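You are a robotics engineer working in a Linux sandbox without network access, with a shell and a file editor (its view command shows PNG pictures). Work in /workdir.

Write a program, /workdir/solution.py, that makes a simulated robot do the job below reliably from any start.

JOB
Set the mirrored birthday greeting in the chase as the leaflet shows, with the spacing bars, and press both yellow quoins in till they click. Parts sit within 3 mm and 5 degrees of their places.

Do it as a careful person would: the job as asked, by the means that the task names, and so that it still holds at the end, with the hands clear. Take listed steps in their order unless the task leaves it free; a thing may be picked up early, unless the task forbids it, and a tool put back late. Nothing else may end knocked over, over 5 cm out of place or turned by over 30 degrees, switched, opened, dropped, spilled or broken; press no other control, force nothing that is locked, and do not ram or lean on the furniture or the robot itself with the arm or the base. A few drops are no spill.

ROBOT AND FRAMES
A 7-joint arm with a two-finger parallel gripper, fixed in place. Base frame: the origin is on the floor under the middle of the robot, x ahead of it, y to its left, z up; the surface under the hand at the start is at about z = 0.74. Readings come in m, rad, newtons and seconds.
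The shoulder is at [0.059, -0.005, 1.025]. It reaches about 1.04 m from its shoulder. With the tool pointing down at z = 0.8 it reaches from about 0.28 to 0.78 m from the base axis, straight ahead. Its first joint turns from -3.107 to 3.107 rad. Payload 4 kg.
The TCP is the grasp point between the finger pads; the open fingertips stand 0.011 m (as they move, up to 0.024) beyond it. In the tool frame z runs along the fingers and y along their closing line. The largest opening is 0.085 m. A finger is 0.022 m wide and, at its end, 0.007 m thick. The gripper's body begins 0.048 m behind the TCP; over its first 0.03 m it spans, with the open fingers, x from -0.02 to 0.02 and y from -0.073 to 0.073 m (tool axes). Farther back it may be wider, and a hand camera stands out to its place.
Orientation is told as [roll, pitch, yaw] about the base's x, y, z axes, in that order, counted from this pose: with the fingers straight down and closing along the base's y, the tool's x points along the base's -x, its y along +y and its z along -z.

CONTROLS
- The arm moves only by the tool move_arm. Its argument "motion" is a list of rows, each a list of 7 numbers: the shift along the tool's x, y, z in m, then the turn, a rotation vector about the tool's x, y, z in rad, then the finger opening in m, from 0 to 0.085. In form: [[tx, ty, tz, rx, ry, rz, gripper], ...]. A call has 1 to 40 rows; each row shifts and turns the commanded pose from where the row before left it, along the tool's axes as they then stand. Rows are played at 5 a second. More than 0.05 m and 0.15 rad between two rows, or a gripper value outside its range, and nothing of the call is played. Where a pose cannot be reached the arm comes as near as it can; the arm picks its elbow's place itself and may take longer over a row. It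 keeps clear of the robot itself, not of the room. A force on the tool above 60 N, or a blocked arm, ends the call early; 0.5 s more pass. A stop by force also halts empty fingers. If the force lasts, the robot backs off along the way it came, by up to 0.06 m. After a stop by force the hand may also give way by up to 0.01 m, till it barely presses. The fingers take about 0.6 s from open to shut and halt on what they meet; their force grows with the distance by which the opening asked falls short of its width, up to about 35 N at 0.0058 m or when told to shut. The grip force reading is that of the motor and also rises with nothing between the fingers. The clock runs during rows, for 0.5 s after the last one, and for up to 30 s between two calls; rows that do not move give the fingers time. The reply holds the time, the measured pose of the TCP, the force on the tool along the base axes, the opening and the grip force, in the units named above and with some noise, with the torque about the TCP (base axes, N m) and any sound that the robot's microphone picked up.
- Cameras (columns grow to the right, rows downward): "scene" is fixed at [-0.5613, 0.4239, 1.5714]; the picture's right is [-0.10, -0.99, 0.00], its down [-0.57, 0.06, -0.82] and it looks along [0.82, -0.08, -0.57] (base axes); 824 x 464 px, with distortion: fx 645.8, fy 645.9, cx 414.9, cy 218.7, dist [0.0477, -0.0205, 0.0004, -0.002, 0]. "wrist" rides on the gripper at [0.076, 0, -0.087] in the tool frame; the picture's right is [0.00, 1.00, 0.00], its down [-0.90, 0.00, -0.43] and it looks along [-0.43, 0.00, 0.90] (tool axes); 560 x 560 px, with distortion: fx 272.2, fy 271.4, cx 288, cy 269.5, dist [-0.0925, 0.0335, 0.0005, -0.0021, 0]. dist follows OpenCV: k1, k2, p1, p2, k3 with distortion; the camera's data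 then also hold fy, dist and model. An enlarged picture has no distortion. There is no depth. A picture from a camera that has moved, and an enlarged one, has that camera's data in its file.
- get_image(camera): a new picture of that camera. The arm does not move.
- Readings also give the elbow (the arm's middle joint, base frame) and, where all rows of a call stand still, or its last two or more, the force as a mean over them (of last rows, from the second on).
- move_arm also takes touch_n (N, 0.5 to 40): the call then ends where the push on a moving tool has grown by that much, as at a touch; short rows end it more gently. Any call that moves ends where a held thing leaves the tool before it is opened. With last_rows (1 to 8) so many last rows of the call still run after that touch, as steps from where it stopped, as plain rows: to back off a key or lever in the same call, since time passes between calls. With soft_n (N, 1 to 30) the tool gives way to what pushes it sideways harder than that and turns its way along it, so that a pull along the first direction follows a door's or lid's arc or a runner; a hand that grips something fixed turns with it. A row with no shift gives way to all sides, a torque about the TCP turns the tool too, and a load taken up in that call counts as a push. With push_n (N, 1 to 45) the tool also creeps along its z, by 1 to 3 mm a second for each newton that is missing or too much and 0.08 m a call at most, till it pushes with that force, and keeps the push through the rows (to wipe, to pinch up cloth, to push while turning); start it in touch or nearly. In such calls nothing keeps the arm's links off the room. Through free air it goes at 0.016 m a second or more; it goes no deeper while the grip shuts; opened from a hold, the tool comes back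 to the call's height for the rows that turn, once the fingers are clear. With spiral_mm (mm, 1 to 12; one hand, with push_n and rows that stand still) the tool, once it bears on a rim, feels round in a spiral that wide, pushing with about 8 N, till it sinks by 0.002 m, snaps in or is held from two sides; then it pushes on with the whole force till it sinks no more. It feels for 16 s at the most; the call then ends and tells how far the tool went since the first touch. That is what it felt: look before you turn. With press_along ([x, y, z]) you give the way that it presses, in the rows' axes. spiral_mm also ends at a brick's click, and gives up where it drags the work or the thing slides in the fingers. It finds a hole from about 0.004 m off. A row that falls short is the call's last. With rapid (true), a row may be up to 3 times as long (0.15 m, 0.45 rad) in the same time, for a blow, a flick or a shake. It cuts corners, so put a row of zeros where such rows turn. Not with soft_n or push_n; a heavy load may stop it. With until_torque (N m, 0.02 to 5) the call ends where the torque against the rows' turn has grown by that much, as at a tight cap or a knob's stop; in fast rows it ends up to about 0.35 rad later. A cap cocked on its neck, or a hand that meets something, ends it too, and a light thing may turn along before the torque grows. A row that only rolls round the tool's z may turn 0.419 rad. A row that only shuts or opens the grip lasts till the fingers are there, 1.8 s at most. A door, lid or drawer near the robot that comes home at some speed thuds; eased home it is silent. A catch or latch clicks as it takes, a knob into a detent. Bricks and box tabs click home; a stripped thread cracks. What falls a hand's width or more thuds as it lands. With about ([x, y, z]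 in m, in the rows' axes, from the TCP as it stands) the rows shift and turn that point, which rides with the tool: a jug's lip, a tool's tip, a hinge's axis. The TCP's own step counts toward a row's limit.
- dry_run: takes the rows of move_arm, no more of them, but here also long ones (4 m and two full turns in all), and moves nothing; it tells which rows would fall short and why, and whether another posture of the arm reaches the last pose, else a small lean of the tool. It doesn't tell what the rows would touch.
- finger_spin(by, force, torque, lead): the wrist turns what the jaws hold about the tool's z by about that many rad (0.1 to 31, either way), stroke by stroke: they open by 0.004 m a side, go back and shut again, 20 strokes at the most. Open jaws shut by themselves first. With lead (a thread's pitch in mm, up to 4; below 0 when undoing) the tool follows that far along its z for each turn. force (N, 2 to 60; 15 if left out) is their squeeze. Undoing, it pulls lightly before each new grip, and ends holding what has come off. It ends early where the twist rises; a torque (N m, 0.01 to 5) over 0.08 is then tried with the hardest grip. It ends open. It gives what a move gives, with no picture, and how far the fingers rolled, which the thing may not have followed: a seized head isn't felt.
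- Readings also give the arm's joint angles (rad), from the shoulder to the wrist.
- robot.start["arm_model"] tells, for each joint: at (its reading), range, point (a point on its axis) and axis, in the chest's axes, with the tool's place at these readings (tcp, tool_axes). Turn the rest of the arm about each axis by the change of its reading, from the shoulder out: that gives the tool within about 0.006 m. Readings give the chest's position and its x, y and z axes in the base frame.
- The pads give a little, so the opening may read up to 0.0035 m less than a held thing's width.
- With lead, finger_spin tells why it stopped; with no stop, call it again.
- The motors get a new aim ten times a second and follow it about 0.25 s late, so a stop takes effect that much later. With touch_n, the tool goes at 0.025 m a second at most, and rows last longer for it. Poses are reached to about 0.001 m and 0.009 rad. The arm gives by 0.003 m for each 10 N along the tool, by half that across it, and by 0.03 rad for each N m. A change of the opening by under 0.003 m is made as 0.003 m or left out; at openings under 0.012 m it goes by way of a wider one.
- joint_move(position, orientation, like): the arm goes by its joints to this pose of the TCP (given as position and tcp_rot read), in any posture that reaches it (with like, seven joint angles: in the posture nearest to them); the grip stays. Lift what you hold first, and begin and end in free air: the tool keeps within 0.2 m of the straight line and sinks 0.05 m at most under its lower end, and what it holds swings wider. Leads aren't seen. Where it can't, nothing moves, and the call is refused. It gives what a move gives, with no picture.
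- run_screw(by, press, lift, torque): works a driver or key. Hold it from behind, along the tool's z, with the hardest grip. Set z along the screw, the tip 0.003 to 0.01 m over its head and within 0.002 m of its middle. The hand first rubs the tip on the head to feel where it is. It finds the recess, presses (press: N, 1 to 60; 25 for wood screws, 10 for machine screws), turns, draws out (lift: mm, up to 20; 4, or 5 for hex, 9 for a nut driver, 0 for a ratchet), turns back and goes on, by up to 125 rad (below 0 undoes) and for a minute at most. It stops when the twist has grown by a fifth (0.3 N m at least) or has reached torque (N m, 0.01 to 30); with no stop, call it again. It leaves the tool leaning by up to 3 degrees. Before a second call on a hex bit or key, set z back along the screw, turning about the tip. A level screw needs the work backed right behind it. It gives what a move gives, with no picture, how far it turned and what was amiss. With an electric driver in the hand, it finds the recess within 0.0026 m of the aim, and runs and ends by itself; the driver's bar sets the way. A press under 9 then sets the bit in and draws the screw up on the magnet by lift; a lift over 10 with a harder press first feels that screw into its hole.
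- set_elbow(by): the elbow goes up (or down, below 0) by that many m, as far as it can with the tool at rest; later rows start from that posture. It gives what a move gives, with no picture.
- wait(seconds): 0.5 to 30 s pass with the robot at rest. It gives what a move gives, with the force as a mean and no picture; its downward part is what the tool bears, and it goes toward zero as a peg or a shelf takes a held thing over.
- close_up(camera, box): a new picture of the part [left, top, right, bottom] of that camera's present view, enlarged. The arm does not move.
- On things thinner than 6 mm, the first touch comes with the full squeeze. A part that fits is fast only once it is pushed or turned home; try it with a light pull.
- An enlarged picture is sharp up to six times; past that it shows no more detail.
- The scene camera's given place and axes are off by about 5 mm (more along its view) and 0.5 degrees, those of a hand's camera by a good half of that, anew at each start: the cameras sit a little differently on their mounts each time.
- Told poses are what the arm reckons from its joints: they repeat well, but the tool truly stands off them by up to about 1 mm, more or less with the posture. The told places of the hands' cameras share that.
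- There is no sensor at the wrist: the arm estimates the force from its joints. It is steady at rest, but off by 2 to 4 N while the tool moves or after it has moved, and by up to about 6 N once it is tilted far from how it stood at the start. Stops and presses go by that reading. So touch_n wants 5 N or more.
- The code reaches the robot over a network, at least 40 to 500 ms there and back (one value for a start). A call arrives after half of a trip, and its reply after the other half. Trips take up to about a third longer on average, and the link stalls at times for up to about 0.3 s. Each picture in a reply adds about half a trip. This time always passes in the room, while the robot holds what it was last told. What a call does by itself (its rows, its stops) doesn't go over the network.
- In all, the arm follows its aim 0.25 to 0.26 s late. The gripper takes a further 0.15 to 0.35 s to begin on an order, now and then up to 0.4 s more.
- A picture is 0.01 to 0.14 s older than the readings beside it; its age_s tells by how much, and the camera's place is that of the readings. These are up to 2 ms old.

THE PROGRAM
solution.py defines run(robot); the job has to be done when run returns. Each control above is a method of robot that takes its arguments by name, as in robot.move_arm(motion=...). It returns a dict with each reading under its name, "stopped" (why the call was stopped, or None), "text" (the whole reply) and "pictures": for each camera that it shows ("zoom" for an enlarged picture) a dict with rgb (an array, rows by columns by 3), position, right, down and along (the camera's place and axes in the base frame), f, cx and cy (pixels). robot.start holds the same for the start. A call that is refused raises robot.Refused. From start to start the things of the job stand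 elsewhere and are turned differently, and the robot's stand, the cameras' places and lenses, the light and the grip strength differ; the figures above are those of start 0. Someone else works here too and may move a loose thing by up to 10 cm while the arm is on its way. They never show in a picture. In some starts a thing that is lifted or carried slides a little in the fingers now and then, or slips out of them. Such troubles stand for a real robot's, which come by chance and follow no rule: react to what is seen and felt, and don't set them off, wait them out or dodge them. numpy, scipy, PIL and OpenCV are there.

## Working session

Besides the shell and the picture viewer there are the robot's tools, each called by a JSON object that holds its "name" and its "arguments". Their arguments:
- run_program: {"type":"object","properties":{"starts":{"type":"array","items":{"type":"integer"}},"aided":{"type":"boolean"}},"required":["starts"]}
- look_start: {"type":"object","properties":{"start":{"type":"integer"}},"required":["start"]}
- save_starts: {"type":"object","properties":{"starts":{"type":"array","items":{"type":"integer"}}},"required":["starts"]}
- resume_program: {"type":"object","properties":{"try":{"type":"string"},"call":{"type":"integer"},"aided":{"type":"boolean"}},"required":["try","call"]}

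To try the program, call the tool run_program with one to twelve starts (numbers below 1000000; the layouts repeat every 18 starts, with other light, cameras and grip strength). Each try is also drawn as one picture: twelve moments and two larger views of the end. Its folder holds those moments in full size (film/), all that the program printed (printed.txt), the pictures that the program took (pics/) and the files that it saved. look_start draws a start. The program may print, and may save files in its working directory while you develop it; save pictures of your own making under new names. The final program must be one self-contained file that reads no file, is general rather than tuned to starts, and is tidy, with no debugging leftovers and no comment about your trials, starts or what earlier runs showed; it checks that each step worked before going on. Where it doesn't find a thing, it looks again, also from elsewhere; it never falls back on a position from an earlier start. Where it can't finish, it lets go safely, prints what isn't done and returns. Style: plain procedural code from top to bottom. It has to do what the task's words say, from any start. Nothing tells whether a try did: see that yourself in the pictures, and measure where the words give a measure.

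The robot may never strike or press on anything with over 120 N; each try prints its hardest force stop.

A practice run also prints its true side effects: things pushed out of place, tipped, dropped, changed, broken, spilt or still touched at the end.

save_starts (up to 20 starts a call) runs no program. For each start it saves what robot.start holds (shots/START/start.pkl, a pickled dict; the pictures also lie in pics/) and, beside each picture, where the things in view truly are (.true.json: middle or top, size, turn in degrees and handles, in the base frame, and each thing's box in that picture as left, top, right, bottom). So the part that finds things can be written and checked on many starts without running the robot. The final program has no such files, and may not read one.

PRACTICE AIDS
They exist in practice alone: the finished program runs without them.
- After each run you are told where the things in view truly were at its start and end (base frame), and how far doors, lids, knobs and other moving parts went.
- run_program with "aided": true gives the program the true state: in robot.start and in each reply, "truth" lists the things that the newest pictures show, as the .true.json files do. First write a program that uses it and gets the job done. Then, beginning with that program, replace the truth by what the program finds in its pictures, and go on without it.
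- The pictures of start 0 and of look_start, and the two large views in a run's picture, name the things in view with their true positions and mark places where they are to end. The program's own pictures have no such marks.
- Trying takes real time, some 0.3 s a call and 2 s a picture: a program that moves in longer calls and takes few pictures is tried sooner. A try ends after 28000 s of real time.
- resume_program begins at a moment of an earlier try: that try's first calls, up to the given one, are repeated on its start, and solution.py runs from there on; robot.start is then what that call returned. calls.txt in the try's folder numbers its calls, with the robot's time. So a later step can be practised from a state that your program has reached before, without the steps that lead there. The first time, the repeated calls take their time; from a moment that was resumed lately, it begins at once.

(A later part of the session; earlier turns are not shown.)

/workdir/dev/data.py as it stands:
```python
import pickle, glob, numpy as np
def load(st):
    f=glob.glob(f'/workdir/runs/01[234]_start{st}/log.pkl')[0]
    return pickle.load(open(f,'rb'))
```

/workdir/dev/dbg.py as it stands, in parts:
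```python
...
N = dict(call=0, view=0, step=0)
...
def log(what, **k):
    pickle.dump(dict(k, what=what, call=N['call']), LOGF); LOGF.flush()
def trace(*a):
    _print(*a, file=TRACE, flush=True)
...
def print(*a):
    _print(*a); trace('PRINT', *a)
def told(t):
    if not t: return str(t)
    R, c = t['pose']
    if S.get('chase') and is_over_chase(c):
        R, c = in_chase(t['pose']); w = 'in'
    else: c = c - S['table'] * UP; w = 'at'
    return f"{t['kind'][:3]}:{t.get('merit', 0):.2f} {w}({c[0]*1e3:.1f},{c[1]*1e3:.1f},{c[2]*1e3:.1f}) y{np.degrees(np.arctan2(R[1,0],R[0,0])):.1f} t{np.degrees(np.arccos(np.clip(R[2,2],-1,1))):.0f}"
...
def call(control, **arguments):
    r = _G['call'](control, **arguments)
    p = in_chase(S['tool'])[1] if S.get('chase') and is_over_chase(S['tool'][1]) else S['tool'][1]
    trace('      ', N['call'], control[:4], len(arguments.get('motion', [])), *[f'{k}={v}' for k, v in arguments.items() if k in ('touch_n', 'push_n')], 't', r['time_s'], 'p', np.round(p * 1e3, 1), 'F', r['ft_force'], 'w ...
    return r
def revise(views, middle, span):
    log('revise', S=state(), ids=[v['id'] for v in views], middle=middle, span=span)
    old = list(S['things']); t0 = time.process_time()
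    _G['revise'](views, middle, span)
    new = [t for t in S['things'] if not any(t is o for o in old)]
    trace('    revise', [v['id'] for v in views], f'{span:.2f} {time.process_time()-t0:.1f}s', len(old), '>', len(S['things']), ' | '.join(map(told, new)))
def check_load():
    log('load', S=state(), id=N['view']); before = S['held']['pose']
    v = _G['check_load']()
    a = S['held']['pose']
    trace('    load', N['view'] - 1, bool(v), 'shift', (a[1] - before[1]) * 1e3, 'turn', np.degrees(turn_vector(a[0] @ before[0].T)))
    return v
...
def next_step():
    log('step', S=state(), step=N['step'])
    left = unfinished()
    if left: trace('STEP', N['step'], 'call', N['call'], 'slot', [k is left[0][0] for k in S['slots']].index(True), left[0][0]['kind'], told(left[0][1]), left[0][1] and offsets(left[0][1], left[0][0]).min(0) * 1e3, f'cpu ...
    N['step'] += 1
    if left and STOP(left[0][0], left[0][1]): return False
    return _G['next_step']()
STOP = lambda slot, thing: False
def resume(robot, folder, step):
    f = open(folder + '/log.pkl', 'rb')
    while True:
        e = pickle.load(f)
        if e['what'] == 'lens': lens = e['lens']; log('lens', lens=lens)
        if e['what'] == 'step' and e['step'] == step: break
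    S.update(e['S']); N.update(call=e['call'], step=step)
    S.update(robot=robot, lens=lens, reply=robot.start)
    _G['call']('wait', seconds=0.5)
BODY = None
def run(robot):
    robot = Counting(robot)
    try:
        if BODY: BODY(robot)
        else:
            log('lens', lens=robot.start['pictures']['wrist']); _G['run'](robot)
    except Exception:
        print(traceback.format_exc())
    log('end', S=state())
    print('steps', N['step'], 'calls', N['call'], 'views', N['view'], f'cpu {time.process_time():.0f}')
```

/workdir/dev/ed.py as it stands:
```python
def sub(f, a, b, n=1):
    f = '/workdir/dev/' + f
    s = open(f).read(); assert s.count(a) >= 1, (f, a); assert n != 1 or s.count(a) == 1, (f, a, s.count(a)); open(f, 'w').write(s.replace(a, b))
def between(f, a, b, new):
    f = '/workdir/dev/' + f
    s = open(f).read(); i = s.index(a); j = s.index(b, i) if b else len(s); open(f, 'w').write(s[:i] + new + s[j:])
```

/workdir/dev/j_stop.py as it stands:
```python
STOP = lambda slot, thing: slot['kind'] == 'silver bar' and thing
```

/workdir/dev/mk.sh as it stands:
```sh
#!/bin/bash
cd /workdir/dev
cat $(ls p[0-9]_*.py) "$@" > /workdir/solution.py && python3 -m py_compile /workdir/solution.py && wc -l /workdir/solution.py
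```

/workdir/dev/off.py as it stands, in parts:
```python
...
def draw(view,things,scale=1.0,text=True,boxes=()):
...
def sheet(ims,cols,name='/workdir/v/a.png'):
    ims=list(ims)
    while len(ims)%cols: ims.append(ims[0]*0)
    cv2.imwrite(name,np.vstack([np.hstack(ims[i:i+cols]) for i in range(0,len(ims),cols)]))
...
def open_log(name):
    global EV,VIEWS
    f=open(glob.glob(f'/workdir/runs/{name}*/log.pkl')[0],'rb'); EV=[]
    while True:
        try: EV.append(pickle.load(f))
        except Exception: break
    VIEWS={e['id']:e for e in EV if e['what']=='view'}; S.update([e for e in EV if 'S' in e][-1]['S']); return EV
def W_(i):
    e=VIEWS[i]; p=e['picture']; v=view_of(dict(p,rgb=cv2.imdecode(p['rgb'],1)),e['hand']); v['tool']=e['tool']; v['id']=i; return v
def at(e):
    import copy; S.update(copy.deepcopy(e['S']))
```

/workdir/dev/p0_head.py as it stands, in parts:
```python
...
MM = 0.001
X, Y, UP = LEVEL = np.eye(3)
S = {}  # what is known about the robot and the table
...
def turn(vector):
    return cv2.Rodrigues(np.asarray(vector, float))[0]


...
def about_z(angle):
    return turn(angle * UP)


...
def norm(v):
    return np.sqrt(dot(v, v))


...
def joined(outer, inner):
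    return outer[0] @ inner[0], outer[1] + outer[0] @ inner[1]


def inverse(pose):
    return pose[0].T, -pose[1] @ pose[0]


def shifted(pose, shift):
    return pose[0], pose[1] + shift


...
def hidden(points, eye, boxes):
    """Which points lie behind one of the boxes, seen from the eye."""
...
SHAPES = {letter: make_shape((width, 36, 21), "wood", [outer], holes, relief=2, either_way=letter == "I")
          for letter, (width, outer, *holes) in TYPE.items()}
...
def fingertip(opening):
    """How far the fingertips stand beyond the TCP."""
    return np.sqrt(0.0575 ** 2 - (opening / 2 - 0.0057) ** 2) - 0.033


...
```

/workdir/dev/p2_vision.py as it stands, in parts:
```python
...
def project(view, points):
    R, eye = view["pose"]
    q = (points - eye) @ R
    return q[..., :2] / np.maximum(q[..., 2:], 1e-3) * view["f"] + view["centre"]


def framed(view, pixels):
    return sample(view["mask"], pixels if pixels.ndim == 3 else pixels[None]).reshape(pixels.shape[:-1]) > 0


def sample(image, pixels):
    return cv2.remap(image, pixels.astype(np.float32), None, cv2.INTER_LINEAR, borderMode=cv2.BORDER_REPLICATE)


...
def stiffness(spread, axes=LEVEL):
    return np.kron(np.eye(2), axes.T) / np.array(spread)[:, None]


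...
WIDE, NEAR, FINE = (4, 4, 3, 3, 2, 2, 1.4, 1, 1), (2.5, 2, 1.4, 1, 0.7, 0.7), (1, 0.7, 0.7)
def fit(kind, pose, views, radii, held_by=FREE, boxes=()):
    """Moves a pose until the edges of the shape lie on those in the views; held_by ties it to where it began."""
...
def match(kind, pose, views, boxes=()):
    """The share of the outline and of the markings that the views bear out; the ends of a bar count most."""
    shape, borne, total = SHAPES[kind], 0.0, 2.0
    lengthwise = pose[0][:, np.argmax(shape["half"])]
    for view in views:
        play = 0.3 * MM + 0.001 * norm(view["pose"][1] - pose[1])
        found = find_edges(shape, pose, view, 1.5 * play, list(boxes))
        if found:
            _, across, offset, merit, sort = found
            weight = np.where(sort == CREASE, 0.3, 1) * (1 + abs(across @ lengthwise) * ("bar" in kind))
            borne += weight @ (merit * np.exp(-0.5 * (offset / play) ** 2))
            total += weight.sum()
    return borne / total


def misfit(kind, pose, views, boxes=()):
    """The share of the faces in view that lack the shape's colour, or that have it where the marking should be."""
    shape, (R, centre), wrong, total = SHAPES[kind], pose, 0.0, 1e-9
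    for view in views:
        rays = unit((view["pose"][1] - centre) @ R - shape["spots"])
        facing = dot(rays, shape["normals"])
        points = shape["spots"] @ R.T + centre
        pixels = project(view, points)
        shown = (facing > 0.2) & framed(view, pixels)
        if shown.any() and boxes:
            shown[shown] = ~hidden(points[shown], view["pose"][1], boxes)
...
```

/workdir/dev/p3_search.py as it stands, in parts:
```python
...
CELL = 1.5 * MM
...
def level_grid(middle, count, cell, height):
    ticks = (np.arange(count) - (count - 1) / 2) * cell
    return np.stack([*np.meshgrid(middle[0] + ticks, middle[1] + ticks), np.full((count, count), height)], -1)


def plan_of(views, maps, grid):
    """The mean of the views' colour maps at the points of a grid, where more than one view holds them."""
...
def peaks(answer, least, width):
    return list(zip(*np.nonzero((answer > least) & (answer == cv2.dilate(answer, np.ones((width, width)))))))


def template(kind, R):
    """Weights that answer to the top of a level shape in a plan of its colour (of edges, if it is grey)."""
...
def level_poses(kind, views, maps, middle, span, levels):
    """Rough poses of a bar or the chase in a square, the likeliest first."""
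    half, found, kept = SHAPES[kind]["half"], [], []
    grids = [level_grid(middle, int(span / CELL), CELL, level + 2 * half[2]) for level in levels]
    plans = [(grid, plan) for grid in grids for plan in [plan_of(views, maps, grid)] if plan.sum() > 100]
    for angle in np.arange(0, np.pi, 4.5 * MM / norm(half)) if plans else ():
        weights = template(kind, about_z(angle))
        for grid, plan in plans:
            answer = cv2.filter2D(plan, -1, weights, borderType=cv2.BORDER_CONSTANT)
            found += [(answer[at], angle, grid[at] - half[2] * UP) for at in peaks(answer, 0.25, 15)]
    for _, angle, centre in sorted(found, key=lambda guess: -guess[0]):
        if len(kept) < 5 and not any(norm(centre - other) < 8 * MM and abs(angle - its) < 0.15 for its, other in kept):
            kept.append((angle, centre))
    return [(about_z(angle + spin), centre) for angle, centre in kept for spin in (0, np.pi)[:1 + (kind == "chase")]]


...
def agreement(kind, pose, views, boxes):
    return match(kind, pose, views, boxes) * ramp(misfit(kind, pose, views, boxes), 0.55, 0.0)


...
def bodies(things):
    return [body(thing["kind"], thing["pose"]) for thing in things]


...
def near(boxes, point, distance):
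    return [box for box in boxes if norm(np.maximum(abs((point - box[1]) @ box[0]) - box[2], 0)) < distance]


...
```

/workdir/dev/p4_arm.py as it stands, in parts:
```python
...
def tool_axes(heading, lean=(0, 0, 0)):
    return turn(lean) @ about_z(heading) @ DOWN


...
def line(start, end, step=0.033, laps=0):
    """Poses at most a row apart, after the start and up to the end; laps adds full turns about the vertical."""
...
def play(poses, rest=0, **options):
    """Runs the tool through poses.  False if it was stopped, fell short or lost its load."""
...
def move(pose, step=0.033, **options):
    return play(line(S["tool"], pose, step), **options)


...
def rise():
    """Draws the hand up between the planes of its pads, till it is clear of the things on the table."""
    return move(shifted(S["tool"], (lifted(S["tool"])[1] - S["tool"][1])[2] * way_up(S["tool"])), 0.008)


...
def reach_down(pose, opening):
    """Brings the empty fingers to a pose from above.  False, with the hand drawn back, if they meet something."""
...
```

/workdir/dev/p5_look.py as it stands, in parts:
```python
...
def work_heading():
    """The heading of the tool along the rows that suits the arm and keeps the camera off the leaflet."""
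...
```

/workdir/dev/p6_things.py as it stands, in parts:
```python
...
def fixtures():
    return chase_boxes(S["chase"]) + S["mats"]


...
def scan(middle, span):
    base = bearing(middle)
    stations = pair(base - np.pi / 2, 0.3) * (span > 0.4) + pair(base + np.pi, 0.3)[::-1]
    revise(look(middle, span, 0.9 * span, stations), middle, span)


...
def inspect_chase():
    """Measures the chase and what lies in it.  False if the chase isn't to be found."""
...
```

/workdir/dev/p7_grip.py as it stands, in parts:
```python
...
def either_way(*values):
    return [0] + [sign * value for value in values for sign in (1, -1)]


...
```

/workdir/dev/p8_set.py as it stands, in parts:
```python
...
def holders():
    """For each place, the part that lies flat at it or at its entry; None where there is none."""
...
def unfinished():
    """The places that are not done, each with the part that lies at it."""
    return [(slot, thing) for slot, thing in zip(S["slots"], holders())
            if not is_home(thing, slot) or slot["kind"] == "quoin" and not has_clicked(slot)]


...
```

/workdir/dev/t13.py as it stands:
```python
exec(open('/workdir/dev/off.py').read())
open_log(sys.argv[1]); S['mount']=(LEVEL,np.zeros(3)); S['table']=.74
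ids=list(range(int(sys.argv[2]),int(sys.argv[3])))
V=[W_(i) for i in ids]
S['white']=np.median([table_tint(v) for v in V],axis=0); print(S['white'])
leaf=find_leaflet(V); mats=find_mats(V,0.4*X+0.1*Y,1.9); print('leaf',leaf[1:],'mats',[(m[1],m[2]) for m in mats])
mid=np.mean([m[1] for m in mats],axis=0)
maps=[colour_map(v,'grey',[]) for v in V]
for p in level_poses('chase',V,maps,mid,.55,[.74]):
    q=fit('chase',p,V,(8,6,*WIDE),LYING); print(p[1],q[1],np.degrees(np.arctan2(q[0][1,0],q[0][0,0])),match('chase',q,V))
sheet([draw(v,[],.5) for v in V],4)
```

View /workdir/v/a.png

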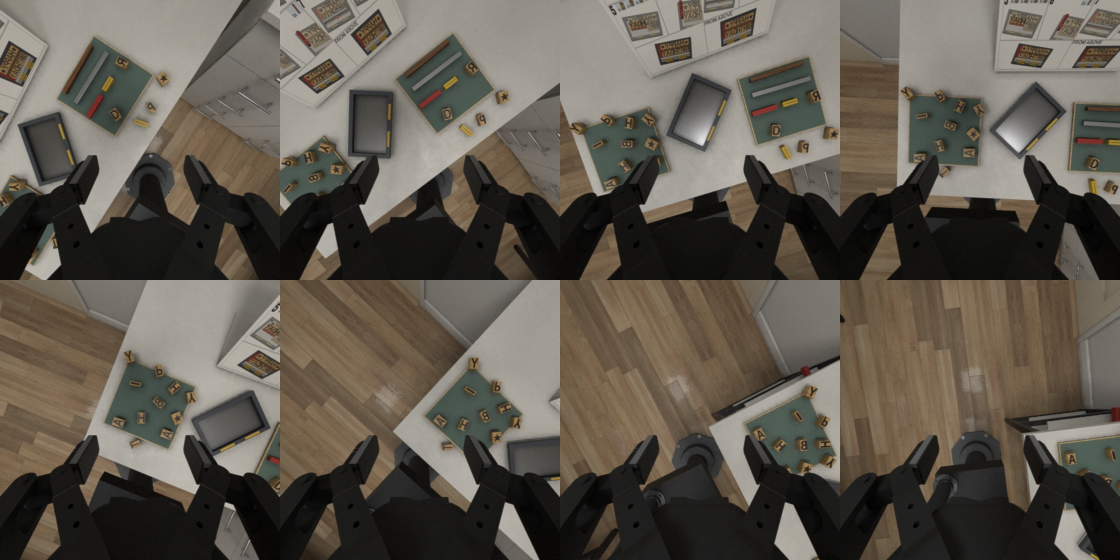

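```bash
cd /workdir/dev; cat >> t13.py <<'EOF'
half=SHAPES['chase']['half']
grid=level_grid(mid,int(.55/CELL),CELL,.76); plan=plan_of(V,maps,grid)
best=max((cv2.filter2D(plan,-1,template('chase',about_z(a)),borderType=cv2.BORDER_CONSTANT).max(),a) for a in np.arange(0,np.pi,4.5*MM/norm(half)))
print(best, plan.sum())
cv2.imwrite('/workdir/v/a.png',cv2.resize(np.uint8(plan*255),None,fx=2,fy=2))
EOF
python3 t13.py 018_start24 0 8
```

```text
[0.03 0.05]
leaf (array([ 0.85, -0.18,  0.85]), array([0.23, 0.17, 0.08])) mats [(array([0.48, 0.16, 0.74]), array([0.12, 0.12, 0.  ])), (array([ 0.48, -0.41,  0.74]), array([0.12, 0.11, 0.  ]))]
(np.float32(0.23654337), np.float64(2.4565040966840983)) 25726.508
```

View /workdir/v/a.png

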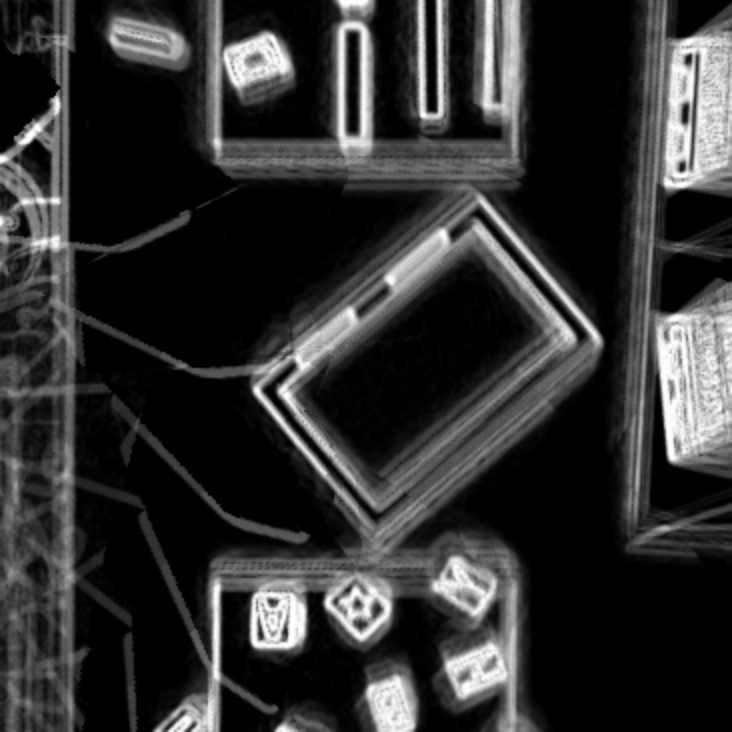

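```bash
cd /workdir/dev; python3 - <<'EOF'
from ed import *
sub('p3_search.py', "peaks(answer, 0.25, 15)", "peaks(answer, least, 15)")
sub('p3_search.py', '''    half, found, kept = SHAPES[kind]["half"], [], []
''', '''    half, least, found, kept = SHAPES[kind]["half"], 0.1 if SHAPES[kind]["colour"] == "grey" else 0.25, [], []
''')
sub('p6_things.py', "* (span > 0.4)", "* int(span > 0.4)")
between('dbg.py', "def resume(", "def run(robot):", '''def events(name):
    f = open(name, 'rb')
    while True:
        try: yield pickle.load(f)
        except Exception: return
def resume(robot):
    import glob, re
    t, p = robot.start['time_s'], np.array(robot.start['position'])
    for name in sorted(glob.glob('/workdir/runs/*/trace.txt'), reverse=True):
        lines = open(name).read().split('\\n'); last = None; hit = None
        for l in lines:
            m = re.match(r' +\\d+ .* t ([\\d.]+) p', l)
            if m: last = float(m[1])
            if l.startswith('STEP') and last and -0.5 < t - last < 2.5: hit = int(l.split()[1])
        if hit is None: continue
        E = [e for e in events(name.replace('trace.txt', 'log.pkl')) if e['what'] == 'lens' or e['what'] == 'step' and e['step'] == hit]
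        if len(E) > 1 and norm(E[1]['S']['tool'][1] - p) < 0.003: break
    else: raise Exception('no state to resume from')
    lens, e = E[0]['lens'], E[1]; log('lens', lens=lens); trace('RESUME', name, hit)
    S.update(e['S']); N.update(call=e['call'], step=hit)
    S.update(robot=robot, lens=lens, reply=robot.start); aim = S['aim']
    call('wait', seconds=0.5); S['aim'] = aim
def BODY(robot):
    while next_step():
        pass
    rise(); print('left:', [slot['kind'] for slot, _ in unfinished()])
''')
sub('dbg.py', "        if BODY: BODY(robot)\n", "        if robot.start['time_s'] > 5: resume(robot); BODY(robot)\n")
EOF
cat > /workdir/dev/tr.sh <<'EOF'
#!/bin/bash
# short digest of a run's trace
f=$(ls -d /workdir/runs/$1*/trace.txt | head -1)
grep -v "^       " $f | grep -vE "revise|inspect_chase True|lay_aside None|  find |picked True|enter True" | awk '/^    chase/{gsub(/[\[\]]/," "); if ($2*$2+$3*$3>0.6) print; next} {print}' | cut -c1-${2:-170}
EOF
chmod +x tr.sh; ./mk.sh dbg.py j_stop.py
```

```text
1700 /workdir/solution.py
```

{"name": "resume_program", "arguments": {"try": "018_start21", "call": 264}}

```text
start 21: the program ran to its end; ended at 1528 s after 450 calls; force stops 0; side effects: none; picture: runs/019_start21/film.png
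truly, at the start (base frame, m): steel chase middle [0.425, 0.381, 0.75], turned 34.0 degrees; star block middle [0.502, 0.018, 0.752], turned -26.0 degrees; letter h block middle [0.158, 0.572, 0.761], turned -48.0 degrees; letter a block middle [0.098, 0.585, 0.761], turned 29.0 degrees; letter p block middle [0.136, 0.449, 0.761], turned -145.0 degrees; letter p block middle [0.539, -0.015, 0.752], turned -56.0 degrees; letter y block middle [0.261, 0.573, 0.761], turned 28.0 degrees; star block middle [0.286, 0.633, 0.757], turned 19.0 degrees; letter b block middle [0.321, 0.528, 0.761], turned 158.0 degrees; letter i block middle [0.086, 0.489, 0.761], turned 15.0 degrees; letter r block middle [0.602, 0.002, 0.761], turned 46.0 degrees; letter t block middle [0.129, 0.528, 0.761], turned -148.0 degrees; letter h block middle [0.133, 0.677, 0.761], turned -11.0 degrees; letter d block middle [0.461, 0.163, 0.761], turned 51.0 degrees; letter a block middle [0.186, 0.477, 0.761], turned -180.0 degrees; letter y block middle [0.217, 0.647, 0.761], turned -39.0 degrees
truly, at the end (base frame, m): steel chase middle [0.425, 0.381, 0.75], turned 34.0 degrees; star block middle [0.471, 0.461, 0.758], turned 34.0 degrees; letter h block middle [0.449, 0.446, 0.758], turned 34.0 degrees; letter a block middle [0.428, 0.432, 0.758], turned 34.0 degrees; letter p block middle [0.391, 0.406, 0.758], turned 34.0 degrees; letter p block middle [0.408, 0.418, 0.758], turned 34.0 degrees; letter y block middle [0.374, 0.336, 0.758], turned 34.0 degrees; star block middle [0.348, 0.377, 0.758], turned 34.0 degrees; letter b block middle [0.502, 0.424, 0.758], turned 34.0 degrees; letter i block middle [0.488, 0.414, 0.758], turned 34.0 degrees; letter r block middle [0.473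, 0.404, 0.758], turned 34.0 degrees; letter t block middle [0.456, 0.392, 0.758], turned 34.0 degrees; letter h block middle [0.438, 0.379, 0.758], turned 34.0 degrees; letter d block middle [0.417, 0.366, 0.758], turned 34.0 degrees; letter a block middle [0.395, 0.351, 0.758], turned 34.0 degrees; letter y block middle [0.371, 0.393, 0.758], turned 34.0 degrees
The silver bar slipped out of the fingers.
The silver bar caught on its way in.
The silver bar caught on its way in.
The silver bar caught on its way in.
The silver bar caught on its way in.
The silver bar caught on its way in.
left: ['silver bar', 'quoin', 'quoin']
steps 41 calls 714 views 112 cpu 38
```

```bash
cd /workdir/dev; ./tr.sh 019 | sed -n '/slot 7 /,/slot 8 /p;/slot 15 /,$p' | head -80
```

```text
STEP 15 call 305 slot 7 brown bar None None cpu 4
  examine bro:0.56 at(690.7,206.3,16.1) y147.9 t1
  pick bro:0.56 at(690.7,206.3,16.1) y147.9 t1 lean 1 w 12 open 30 tip [ 0.  0. -3.]
    load 13 True shift [0.07 0.66 0.45] turn [ 0.01 -0.79  0.05]
    load 14 True shift [-0.4  -0.12  0.41] turn [-0.   -0.47  0.03]
STEP 16 call 326 slot 7 brown bar bro:0.67 in(5.0,-1.0,3.0) y179.9 t0 [ -4.03 -16.71  -0.01] cpu 5
  push_for (0, array([  4.97, -16.53,   9.49]), array([-0.  , 19.93, -0.  ]), 180)
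  push_for (0.055, array([-123.03,    8.6 ,    9.49]), array([ 8.83, -0.  ,  0.  ]), -90)
STEP 17 call 339 slot 8 B None None cpu 6
STEP 32 call 566 slot 15 Y None None cpu 23
  examine Y:0.91 at(261.3,572.4,20.6) y27.6 t0
  pick Y:0.91 at(261.3,572.4,20.6) y27.6 t0 lean 0 w 36 open 54 tip [0.  0.  0.5]
    load 72 True shift [-0.13  0.36  1.07] turn [0.   0.74 0.06]
STEP 33 call 584 slot 15 Y Y:0.85 in(-74.9,-19.9,6.5) y-0.0 t0 [ -7.42 -11.55  -0.02] cpu 24
  push_for (0, array([-74.91, -47.44,  16.48]), array([ 0.  , 14.84, -0.  ]), 180)
  push_for (0, array([-101.41,   -8.4 ,   16.48]), array([10.71,  0.  ,  0.  ]), 180)
STEP 34 call 596 slot 16 red bar None None cpu 25
  examine red:0.76 at(538.3,196.4,16.5) y44.8 t1
  pick red:0.76 at(538.3,196.4,16.5) y44.8 t1 lean 1 w 16 open 34 tip [ 0. 38. -1.]
    load 79 True shift [-0.15 -0.48  0.15] turn [-0.01 -0.2  -0.29]
    load 80 True shift [-0.1  -0.02 -1.35] turn [-0.    1.36  0.01]
STEP 35 call 617 slot 16 red bar red:0.99 in(-90.2,-3.7,3.0) y180.0 t0 [ -0.64 -19.26  -0.02] cpu 27
  push_for (0.055, array([-83.21, -82.66,   9.48]), array([ 0.  , 14.76, -0.  ]), 180)
STEP 36 call 625 slot 16 red bar red:0.95 in(-89.8,9.0,3.0) y-179.9 t0 [-0.27 -6.57 -0.02] cpu 28
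  push_for (0, array([-89.81, -45.46,   9.48]), array([ 0.  ,  8.86, -0.  ]), -90)
STEP 37 call 633 slot 17 silver bar None None cpu 29
  examine sil:0.85 at(630.1,186.7,16.0) y133.9 t3
  pick sil:0.85 at(630.1,186.7,16.0) y133.9 t3 lean 3 w 14 open 32 tip [-38.   0.   2.]
PRINT The silver bar slipped out of the fingers.
  enter False
STEP 38 call 647 slot 17 silver bar None None cpu 31
  examine sil:0.74 at(607.7,230.9,16.1) y147.2 t4
  pick sil:0.74 at(607.7,230.9,16.1) y147.2 t4 lean 4 w 14 open 32 tip [-38.   0.   2.]
    load 93 True shift [5.27 0.57 0.91] turn [0.01 1.76 0.18]
    load 94 True shift [ 3.45 -1.1   0.26] turn [-0.01 -0.5  -0.09]
PRINT The silver bar caught on its way in.
    load 95 True shift [-9.39  0.76  2.09] turn [0.   1.04 0.09]
    load 96 True shift [16.51 -0.58 -2.45] turn [-0.01 -3.09 -0.11]
PRINT The silver bar caught on its way in.
    load 97 True shift [-16.17   0.43   1.88] turn [0.   3.47 0.09]
    load 98 True shift [13.74 -0.53 -2.36] turn [-0.01 -2.96 -0.07]
PRINT The silver bar caught on its way in.
    load 99 True shift [-13.74   0.63   2.24] turn [ 0.01  2.96 -0.01]
    load 100 True shift [16.6  -0.94 -2.23] turn [-0.01 -3.25  0.  ]
PRINT The silver bar caught on its way in.
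    load 101 True shift [-16.28   0.87   1.78] turn [0.01 3.45 0.02]
    load 102 True shift [14.29 -1.13 -0.31] turn [-0.01 -3.83  0.01]
PRINT The silver bar caught on its way in.
  enter False
    load 103 True shift [-5.37  0.45 -0.24] turn [ 0.    2.62 -0.12]
STEP 39 call 694 slot 17 silver bar None None cpu 36
  examine sil:0.57 at(547.5,239.5,16.1) y-150.1 t2
  pick sil:0.57 at(547.5,239.5,16.1) y-150.1 t2 lean 2 w 14 open 32 tip [-38.   0.   2.]
    load 108 True shift [4.4  0.42 2.89] turn [0.   1.13 0.05]
    load 109 True shift [ 2.73 -0.74 -0.59] turn [-0.01 -0.04  0.06]
STEP 40 call 713 slot 17 silver bar sil:0.74 in(-1.6,-43.1,3.0) y0.4 t0 [ -1.69 -10.44  -0.03] cpu 38
PRINT left: ['silver bar', 'quoin', 'quoin']
PRINT steps 41 calls 714 views 112 cpu 38
```

View /workdir/runs/019_start21/film.png

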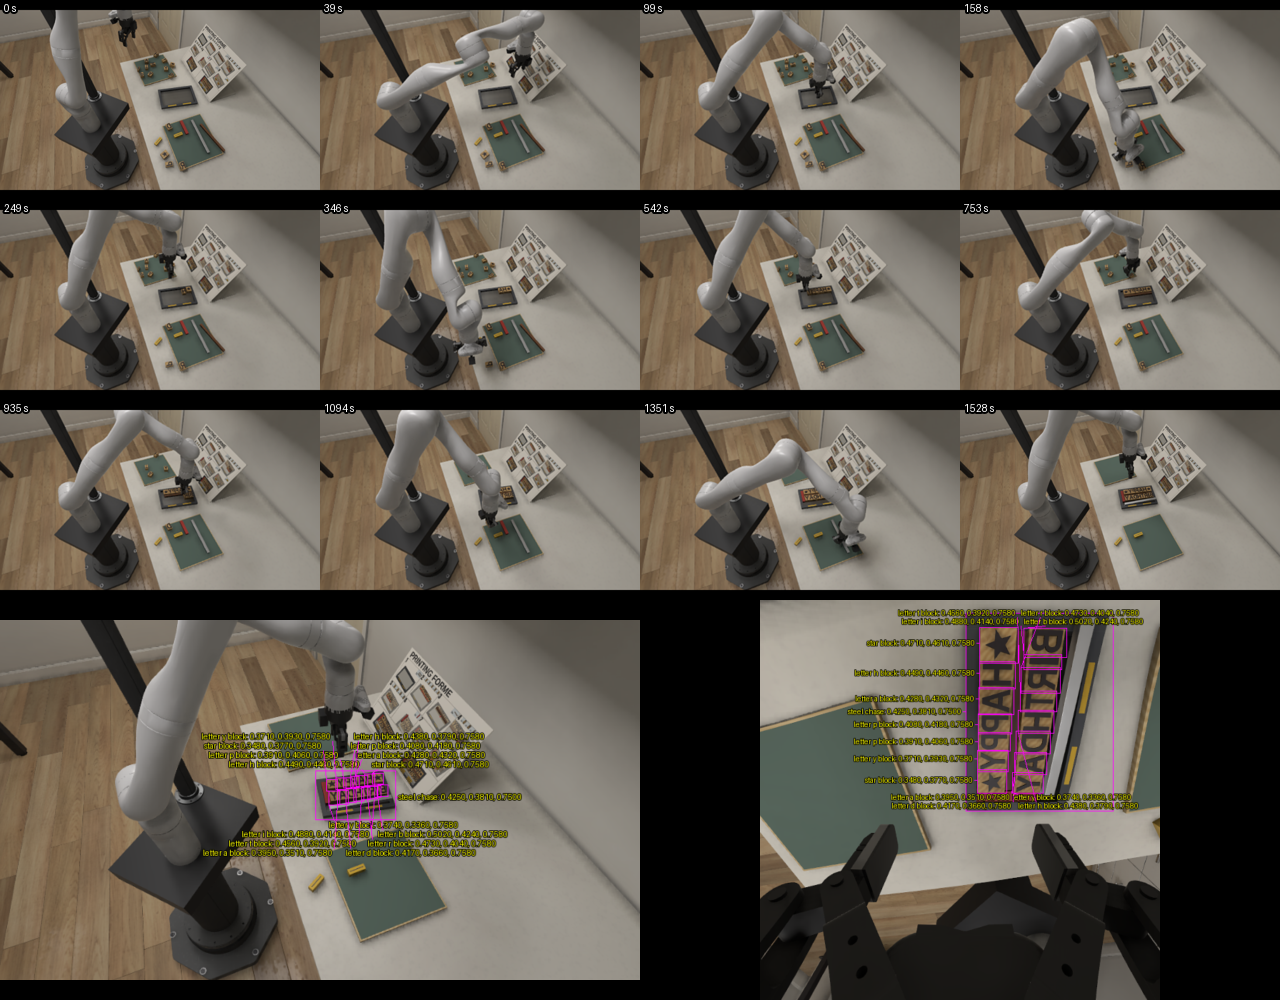

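```bash
cd /workdir/dev; sed -n '/^STEP 37/,/^STEP 38/p' ../runs/019*/trace.txt | cut -c1-150 | head -24; cat > t14.py <<'EOF'
exec(open('/workdir/dev/off.py').read())
open_log(sys.argv[1]); ims=[]
for i in map(int,sys.argv[2:]):
    k=[j for j,e in enumerate(EV) if e['what']=='view' and e['id']==i][0]
    nxt=[e for e in EV[k+1:] if 'S' in e]
    if EV[k-1]['what']=='load':
        at(EV[k-1]); v=W_(i); S['robot']=None; snap=lambda p: v; check_load()
        th=[(S['held']['kind'],joined(S['tool'],S['held']['pose']))]
    else:
        e=[e for e in nxt if e['what']=='revise'][0]; at(e); V=[W_(j) for j in e['ids']]; revise(V,e['middle'],e['span']); v=W_(i); th=S['things']
    im=draw(v,th,560/v['image'].shape[0]); cv2.putText(im,str(i),(5,20),0,.7,(0,255,255),2); ims.append(im)
sheet(ims,3 if len(ims)>4 or len(ims)==3 else 2)
EOF
python3 t14.py 019 85 86 93 94 95 96
```

```text
STEP 37 call 633 slot 17 silver bar None None cpu 29
       634 move 16 t 1339.3 p [515.4 134.3 950.7] F [-0.6, -0.5, 1.5] w 0.0852 j [ 0.47 -0.87]  
       636 move 12 t 1342.8 p [666.4 293.7 957.3] F [-0.8, -0.7, 0.8] w 0.0852 j [ 0.42 -1.11]  
       637 set_ 0 t 1344.4 p [667.2 293.3 958.3] F [-0.5, 1.0, 1.0] w 0.0852 j [ 0.24 -1.17]  
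    revise [87, 88] 0.30 0.1s 23 > 23 quo:0.89 at(525.3,140.1,18.4) y46.3 t1 | sil:0.85 at(630.1,186.7,16.0) y133.9 t3
  examine sil:0.85 at(630.1,186.7,16.0) y133.9 t3
  find sil:0.85 at(630.1,186.7,16.0) y133.9 t3
  pick sil:0.85 at(630.1,186.7,16.0) y133.9 t3 lean 3 w 14 open 32 tip [-38.   0.   2.]
       639 move 10 t 1349.2 p [654.5 157.1 799.5] F [0.3, -0.7, 1.6] w 0.032 j [ 0.19 -0.91]  
       640 move 6 touch_n=7 t 1351.1 p [655.4 158.8 781.8] F [0.1, -1.0, 2.1] w 0.032 j [ 0.19 -0.91]  
       641 move 3 t 1353.0 p [655.5 158.8 782.2] F [0.7, -0.1, 2.2] w 0.014 j [ 0.19 -0.91]  
       642 move 6 t 1354.9 p [654.  157.1 824.1] F [-0.4, 0.4, -1.2] w 0.014 j [ 0.2  -0.92]  
  picked True
PRINT The silver bar slipped out of the fingers.
       643 move 15 t 1356.8 p [595.2 228.6 825.6] F [-0.6, -2.0, -0.4] w 0.0 j [ 0.09 -0.66] stopped in row 6: the held thing left the tool; the comma
  enter False
  lay_aside None
       644 move 12 t 1360.7 p [429.  292.3 913.5] F [0.2, -1.4, 0.7] w 0.0852 j [-0.16 -0.15]  
       646 move 10 t 1363.7 p [344.1 416.5 912.4] F [-0.2, -1.5, 0.4] w 0.0852 j [-0.17 -0.46]  
    chase [0.07 0.04] -0.01
    revise [89, 90] 0.27 0.6s 23 > 23 *:1.03 in(83.7,39.9,6.5) y-0.1 t0 | H:1.03 in(56.8,39.9,6.5) y0.1 t0 | H:1.02 in(9.7,-8.9,6.5) y-0.1 t0 | red:1.
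  inspect_chase True
STEP 38 call 647 slot 17 silver bar None None cpu 31
```

View /workdir/v/a.png

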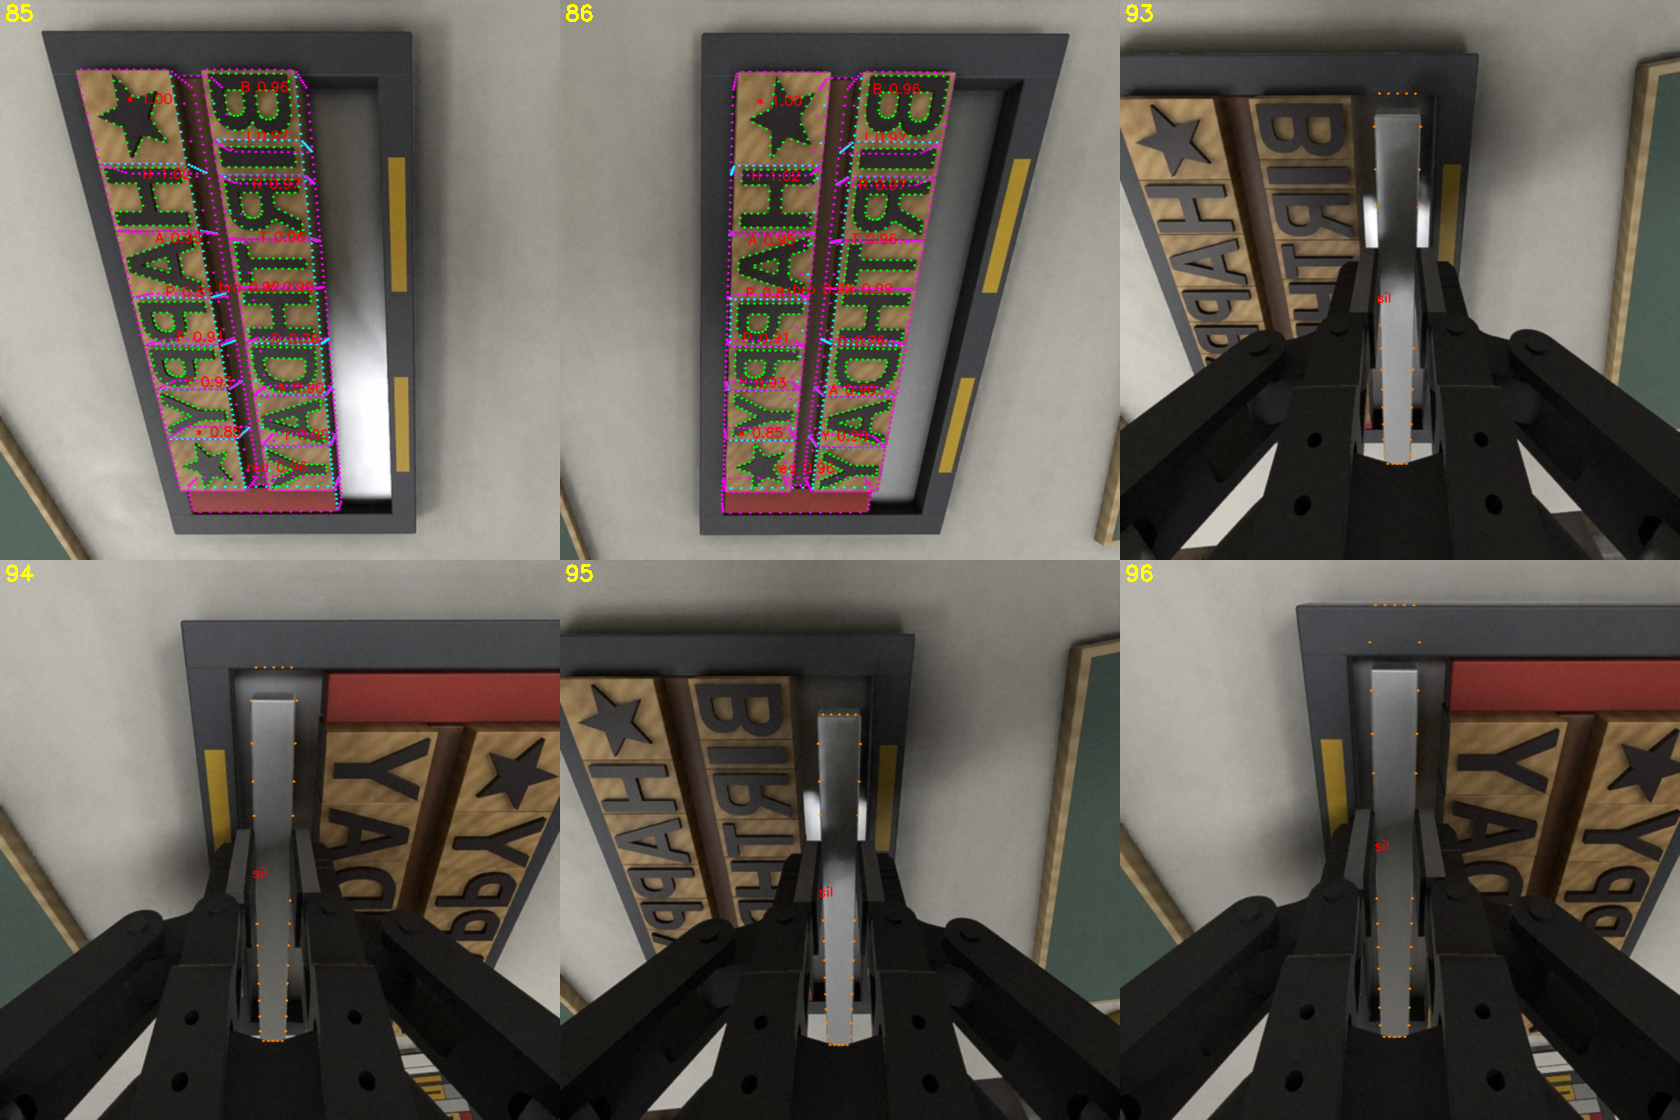

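```bash
cd /workdir/dev; cat > j_drag.py <<'EOF'
def BODY(robot):
    slot = S['slots'][17]
    def drag(dist, mode, side=-0.005):
        thing = holders()[17]; ahead = S['chase'][0][:, 1]
        top = thing['pose'][1] + 0.007 * UP + side * ahead + fingertip(0) * UP
        R = tool_axes(work_heading())
        print('reach', reach_down((R, top + 0.002 * UP), 0))
        print('touch', move((R, top - 0.004 * UP), MM, touch_n=6), (S['tool'][1] - top)[2] * 1e3, S['reply']['ft_force'])
        if mode < 4:
            first = shifted(S['tool'], -mode * MM * UP)
            move(first); print(' pressed', (S['tool'][1] - top)[2] * 1e3, S['reply']['ft_force'])
            play(line(first, shifted(first, dist * ahead), 1.5 * MM))
        else:
            move(shifted(S['tool'], dist * ahead), 1.5 * MM, push_n=mode)
        print(' dragged', (S['tool'][1] - top) @ S['chase'][0] * 1e3, np.array(S['reply']['ft_force']) @ S['chase'][0], S['reply']['stopped'])
        rise()
        thing['pose'] = shifted(thing['pose'], 0.7 * dist * ahead)
        old = S['chase']; inspect_chase(); print(mode, dist, told(holders()[17]), 'chase', (S['chase'][1] - old[1]) * 1e3)
    drag(0.006, 1.5)
    drag(-0.006, 1.0, -0.003)
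    drag(0.006, 8)
    drag(-0.006, 2.5, -0.003)
    drag(0.012, 2)
    while next_step(): pass
EOF
./mk.sh dbg.py j_drag.py
```

```text
1723 /workdir/solution.py
```

{"name": "resume_program", "arguments": {"try": "019_start21", "call": 713}}

```text
start 21: the program ran to its end; ended at 1529 s after 0 calls; force stops 0; side effects: none; picture: runs/020_start21/film.png
truly, at the start (base frame, m): steel chase middle [0.425, 0.381, 0.75], turned 34.0 degrees; star block middle [0.502, 0.018, 0.752], turned -26.0 degrees; letter h block middle [0.158, 0.572, 0.761], turned -48.0 degrees; letter a block middle [0.098, 0.585, 0.761], turned 29.0 degrees; letter p block middle [0.136, 0.449, 0.761], turned -145.0 degrees; letter p block middle [0.539, -0.015, 0.752], turned -56.0 degrees; letter y block middle [0.261, 0.573, 0.761], turned 28.0 degrees; star block middle [0.286, 0.633, 0.757], turned 19.0 degrees; letter b block middle [0.321, 0.528, 0.761], turned 158.0 degrees; letter i block middle [0.086, 0.489, 0.761], turned 15.0 degrees; letter r block middle [0.602, 0.002, 0.761], turned 46.0 degrees; letter t block middle [0.129, 0.528, 0.761], turned -148.0 degrees; letter h block middle [0.133, 0.677, 0.761], turned -11.0 degrees; letter d block middle [0.461, 0.163, 0.761], turned 51.0 degrees; letter a block middle [0.186, 0.477, 0.761], turned -180.0 degrees; letter y block middle [0.217, 0.647, 0.761], turned -39.0 degrees
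truly, at the end (base frame, m): steel chase middle [0.425, 0.381, 0.75], turned 34.0 degrees; star block middle [0.471, 0.461, 0.758], turned 34.0 degrees; letter h block middle [0.449, 0.446, 0.758], turned 34.0 degrees; letter a block middle [0.428, 0.432, 0.758], turned 34.0 degrees; letter p block middle [0.391, 0.406, 0.758], turned 34.0 degrees; letter p block middle [0.408, 0.418, 0.758], turned 34.0 degrees; letter y block middle [0.374, 0.336, 0.758], turned 34.0 degrees; star block middle [0.348, 0.377, 0.758], turned 34.0 degrees; letter b block middle [0.505, 0.419, 0.758], turned 34.0 degrees; letter i block middle [0.488, 0.414, 0.758], turned 34.0 degrees; letter r block middle [0.473, 0.404, 0.758], turned 34.0 degrees; letter t block middle [0.456, 0.392, 0.758], turned 34.0 degrees; letter h block middle [0.437, 0.38, 0.758], turned 34.0 degrees; letter d block middle [0.417, 0.366, 0.758], turned 34.0 degrees; letter a block middle [0.395, 0.351, 0.758], turned 34.0 degrees; letter y block middle [0.371, 0.393, 0.758], turned 34.0 degrees
Traceback (most recent call last):
  File "solution.py", line 1693, in run
    if robot.start['time_s'] > 5: resume(robot); BODY(robot)
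                                  ~~~~~~^^^^^^^
  File "solution.py", line 1681, in resume
    else: raise Exception('no state to resume from')
          ^^^^^^^^^^^^^^^^^^^^^^^^^^^^^^^^^^^^^^^^^^
Exception: no state to resume from

steps 0 calls 0 views 0 cpu 1
```

```bash
cd /workdir/runs; tail -4 019*/calls.txt | cut -c1-200; tail -3 020*/calls.txt | cut -c1-200; tail -12 019*/trace.txt | cut -c1-160; head -5 019*/trace.txt | cut -c1-160; sed -n 262,268p 019*/calls.txt | cut -c1-160
```

```text
711 1523.7 s close_up
712 1526.5 s move_arm
713 1526.7 s close_up
714 1528.3 s move_arm
711 1525.9 s close_up
712 1528.7 s move_arm
713 1528.9 s close_up
       709 move 4 t 1517.1 p [-34.5 -43.8  64.6] F [-1.5, -0.2, 0.0] w 0.0172 j [ 0.7  -2.73]  
  enter True
  lay_aside None
       710 move 28 t 1523.4 p [429.1 292.4 912.8] F [0.1, -0.2, 1.2] w 0.0852 j [-0.08 -0.11]  
       712 move 10 t 1526.5 p [345.  416.4 912.6] F [-0.2, -0.4, 1.9] w 0.0852 j [-0.09 -0.42]  
    chase [-0.28 -0.  ] -0.03
    revise [110, 111] 0.27 0.6s 23 > 23 H:1.04 in(56.9,39.9,6.5) y0.1 t0 | *:1.03 in(83.8,39.8,6.5) y-0.2 t0 | red:1.00 in(-89.5,16.0,3.0) y-180.0 t0 | H:0.98 i
  inspect_chase True
STEP 40 call 713 slot 17 silver bar sil:0.74 in(-1.6,-43.1,3.0) y0.4 t0 [ -1.69 -10.44  -0.03] cpu 38
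       714 move 1 t 1528.3 p [345.  416.4 912.6] F [-0.2, -0.4, 2.0] w 0.0852 j [-0.09 -0.42]  
PRINT left: ['silver bar', 'quoin', 'quoin']
PRINT steps 41 calls 714 views 112 cpu 38
RESUME /workdir/runs/018_start21/trace.txt 13
       265 wait 0 t 582.2 p [344.2 416.  913. ] F [-0.3, 0.2, 2.1] w 0.0852 j [ 0.08 -0.33]  
STEP 13 call 265 slot 6 * None None cpu 1
       266 move 10 t 585.0 p [260.  541.3 854. ] F [-0.9, 0.0, 1.5] w 0.0852 j [ 0.13 -0.81]  
       268 move 10 t 588.0 p [206.8 679.  855.8] F [-0.7, -0.3, 1.6] w 0.0852 j [ 0.14 -0.98]  
262 577.8 s close_up
263 580.7 s move_arm
264 580.9 s close_up
265 582.2 s wait
266 585.0 s move_arm
267 585.2 s close_up
268 588.0 s move_arm
```

```bash
cd /workdir/dev; python3 - <<'EOF'
from ed import *
between('dbg.py', "    import glob, re\n", "    lens, e = E[0]", '''    import glob
    name, hit = glob.glob(f'/workdir/runs/{RES[0]}*/log.pkl')[0], RES[1]
    E = [e for e in events(name) if e['what'] == 'lens' or e['what'] == 'step' and e['step'] == hit]
''')
sub('p2_vision.py', '''            total += weight.sum()
    return wrong / total''', '''            total += weight.sum()
    return wrong / total


def roughness(kind, pose, views, boxes):
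    """The sharpest step in brightness on the top of a bar near its ends, where it should be smooth."""
    half, steps = SHAPES[kind]["half"], [0.0]
    for view, end in product(views, (-1, 1)):
        points = pose[1] + (half * [end, 0, 1] - end * np.arange(2.5, 22, 0.5)[:, None] * MM * X) @ pose[0].T
        pixels = project(view, points)
        shown = framed(view, pixels) & ~(hidden(points, view["pose"][1], boxes) if boxes else np.False_)
        light = np.log(sample(view["image"], pixels[None])[0].mean(-1) + 10)
        steps.append(np.max(abs(light[4:] - light[:-4]) * shown[4:] * shown[:-4]))
    return max(steps)''')
EOF
cat > t15.py <<'EOF'
exec(open('/workdir/dev/off.py').read())
open_log(sys.argv[1])
for e in [e for e in EV if e['what']=='load' and 'bar' in e['S']['held']['kind']]:
    at(e); view=W_(e['id']); held,tool=S['held'],S['tool']; kind=held['kind']; pose=joined(tool,held['pose'])
    boxes = near(fixtures() + bodies(S["things"]), pose[1], 0.12)
    held_by = stiffness([0.01, 0.001, 0.003, 0.005, 0.15, 0.02], tool[0]); tip, fits = fingertip(held["width"]) * UP, []
    for pitch, shift in product(either_way(0.07, 0.2, 0.4), either_way(0.006, 0.012)):
        slid = joined((turn(pitch * Y), tip - turn(pitch * Y) @ tip + shift * X), held["pose"])
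        f = fit(kind, joined(tool, slid), [view], WIDE if fits else WIDE[4:], held_by, boxes); h=joined(inverse(tool),f)
        fits.append((round(agreement(kind, f, [view], boxes),2), round(float(roughness(kind,f,[view],boxes)),2), round(h[1][0]*1e3,1), round((h[1][2]-fingertip(held['width']))*1e3,1), round(np.degrees(np.arcsin(h[0][2,int(kind=='red bar')])),1)))
    out=[]
    for f in sorted(fits,reverse=True):
        if all(abs(f[2]-g[2])>1 or abs(f[4]-g[4])>1 for g in out): out.append(f)
    print(e['id'],kind[:3],' '.join(str(tuple(map(float,o))) for o in out[:4]))
EOF
python3 t15.py 019
```

```text
13 bro (0.78, 0.04, 0.1, -2.6, -0.8) (0.63, 0.05, -6.6, -1.9, 1.5) (0.6, 0.07, -14.0, -2.1, 4.4) (0.59, 0.04, -0.1, -2.1, 2.8)
14 bro (0.81, 0.06, -0.3, -2.1, -1.3) (0.78, 0.93, 5.8, -2.8, -3.4) (0.68, 0.93, 10.5, -2.8, -5.3) (0.64, 0.07, -5.4, -2.1, 0.8)
79 red (0.9, 0.95, 37.9, -0.8, -0.2) (0.89, 0.85, 37.7, 1.0, -3.2) (0.81, 0.92, 37.9, -2.9, 3.3) (0.79, 0.93, 38.0, 4.3, -11.5)
80 red (0.84, 1.28, 37.8, -2.2, 1.2) (0.84, 1.07, 37.6, -3.7, 3.9) (0.76, 1.1, 37.6, -0.0, -2.3) (0.71, 1.0, 37.8, 4.0, -12.2)
93 sil (0.83, 0.64, -32.7, 2.9, 1.8) (0.82, 0.18, -38.5, 4.9, 2.4) (0.78, 0.59, -22.5, 2.0, -0.9) (0.7, 1.4, -39.8, 2.7, -1.4)
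94 sil (0.83, 0.7, -29.3, 3.2, 1.3) (0.8, 0.72, -31.6, 3.1, 2.0) (0.79, 0.49, -17.2, 2.8, -2.4) (0.77, 0.06, -37.3, 2.9, 3.9)
95 sil (0.86, 0.1, -38.7, 5.3, 2.3) (0.8, 0.48, -27.6, 3.3, -0.0) (0.69, 0.45, -27.0, 5.3, 2.7) (0.68, 0.21, -15.6, 1.6, -2.8)
96 sil (0.84, 1.25, -22.2, 2.8, -0.8) (0.82, 0.08, -38.0, 5.0, 2.9) (0.75, 1.19, -39.3, 2.5, -0.9) (0.68, 0.07, -40.2, 2.4, -3.5)
97 sil (0.8, 0.11, -38.3, 4.7, 2.7) (0.76, 0.47, -21.3, 1.6, -0.9) (0.66, 0.11, -37.7, 6.9, 4.6) (0.65, 0.47, -25.3, 3.9, -0.9)
98 sil (0.85, 1.31, -24.6, 2.3, -0.3) (0.81, 0.06, -38.4, 4.4, 2.8) (0.78, 1.14, -39.1, 2.1, 0.3) (0.75, 1.2, -39.7, 2.0, -1.1)
99 sil (0.81, 0.12, -38.3, 4.6, 2.7) (0.77, 0.48, -24.0, 2.4, -0.5) (0.74, 0.53, -25.8, 3.0, -0.3) (0.68, 0.12, -38.0, 6.9, 4.1)
100 sil (0.83, 1.28, -21.8, 4.1, -1.6) (0.79, 0.08, -37.8, 4.4, 3.2) (0.76, 1.29, -34.4, 2.3, 0.2) (0.75, 1.18, -39.5, 2.2, -1.6)
101 sil (0.82, 0.15, -38.0, 4.1, 2.9) (0.76, 0.52, -19.1, 1.3, -1.4) (0.7, 1.37, -39.3, 1.2, -1.3) (0.69, 0.52, -21.5, 2.4, -1.3)
102 sil (0.84, 1.43, -23.7, 3.8, -0.9) (0.83, 1.55, -24.3, 2.0, 0.3) (0.79, 0.09, -37.9, 4.0, 3.4) (0.77, 1.15, -39.5, 1.7, -1.2)
103 sil (0.83, 0.57, -29.1, 3.6, 1.7) (0.82, 0.71, -20.1, 2.6, -0.6) (0.79, 0.07, -36.8, 5.1, 3.2) (0.74, 1.01, -37.5, 3.6, 1.0)
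108 sil (0.83, 0.51, -33.6, 4.9, 1.1) (0.83, 0.11, -41.9, 5.2, 3.6) (0.8, 0.5, -23.2, 2.5, -0.7) (0.67, 0.12, -42.0, 8.7, 4.7)
109 sil (0.82, 0.75, -30.9, 4.3, 1.1) (0.81, 0.48, -18.8, 4.1, -2.7) (0.78, 0.71, -33.4, 4.8, 1.5) (0.75, 1.24, -43.7, 4.2, -0.4)
```

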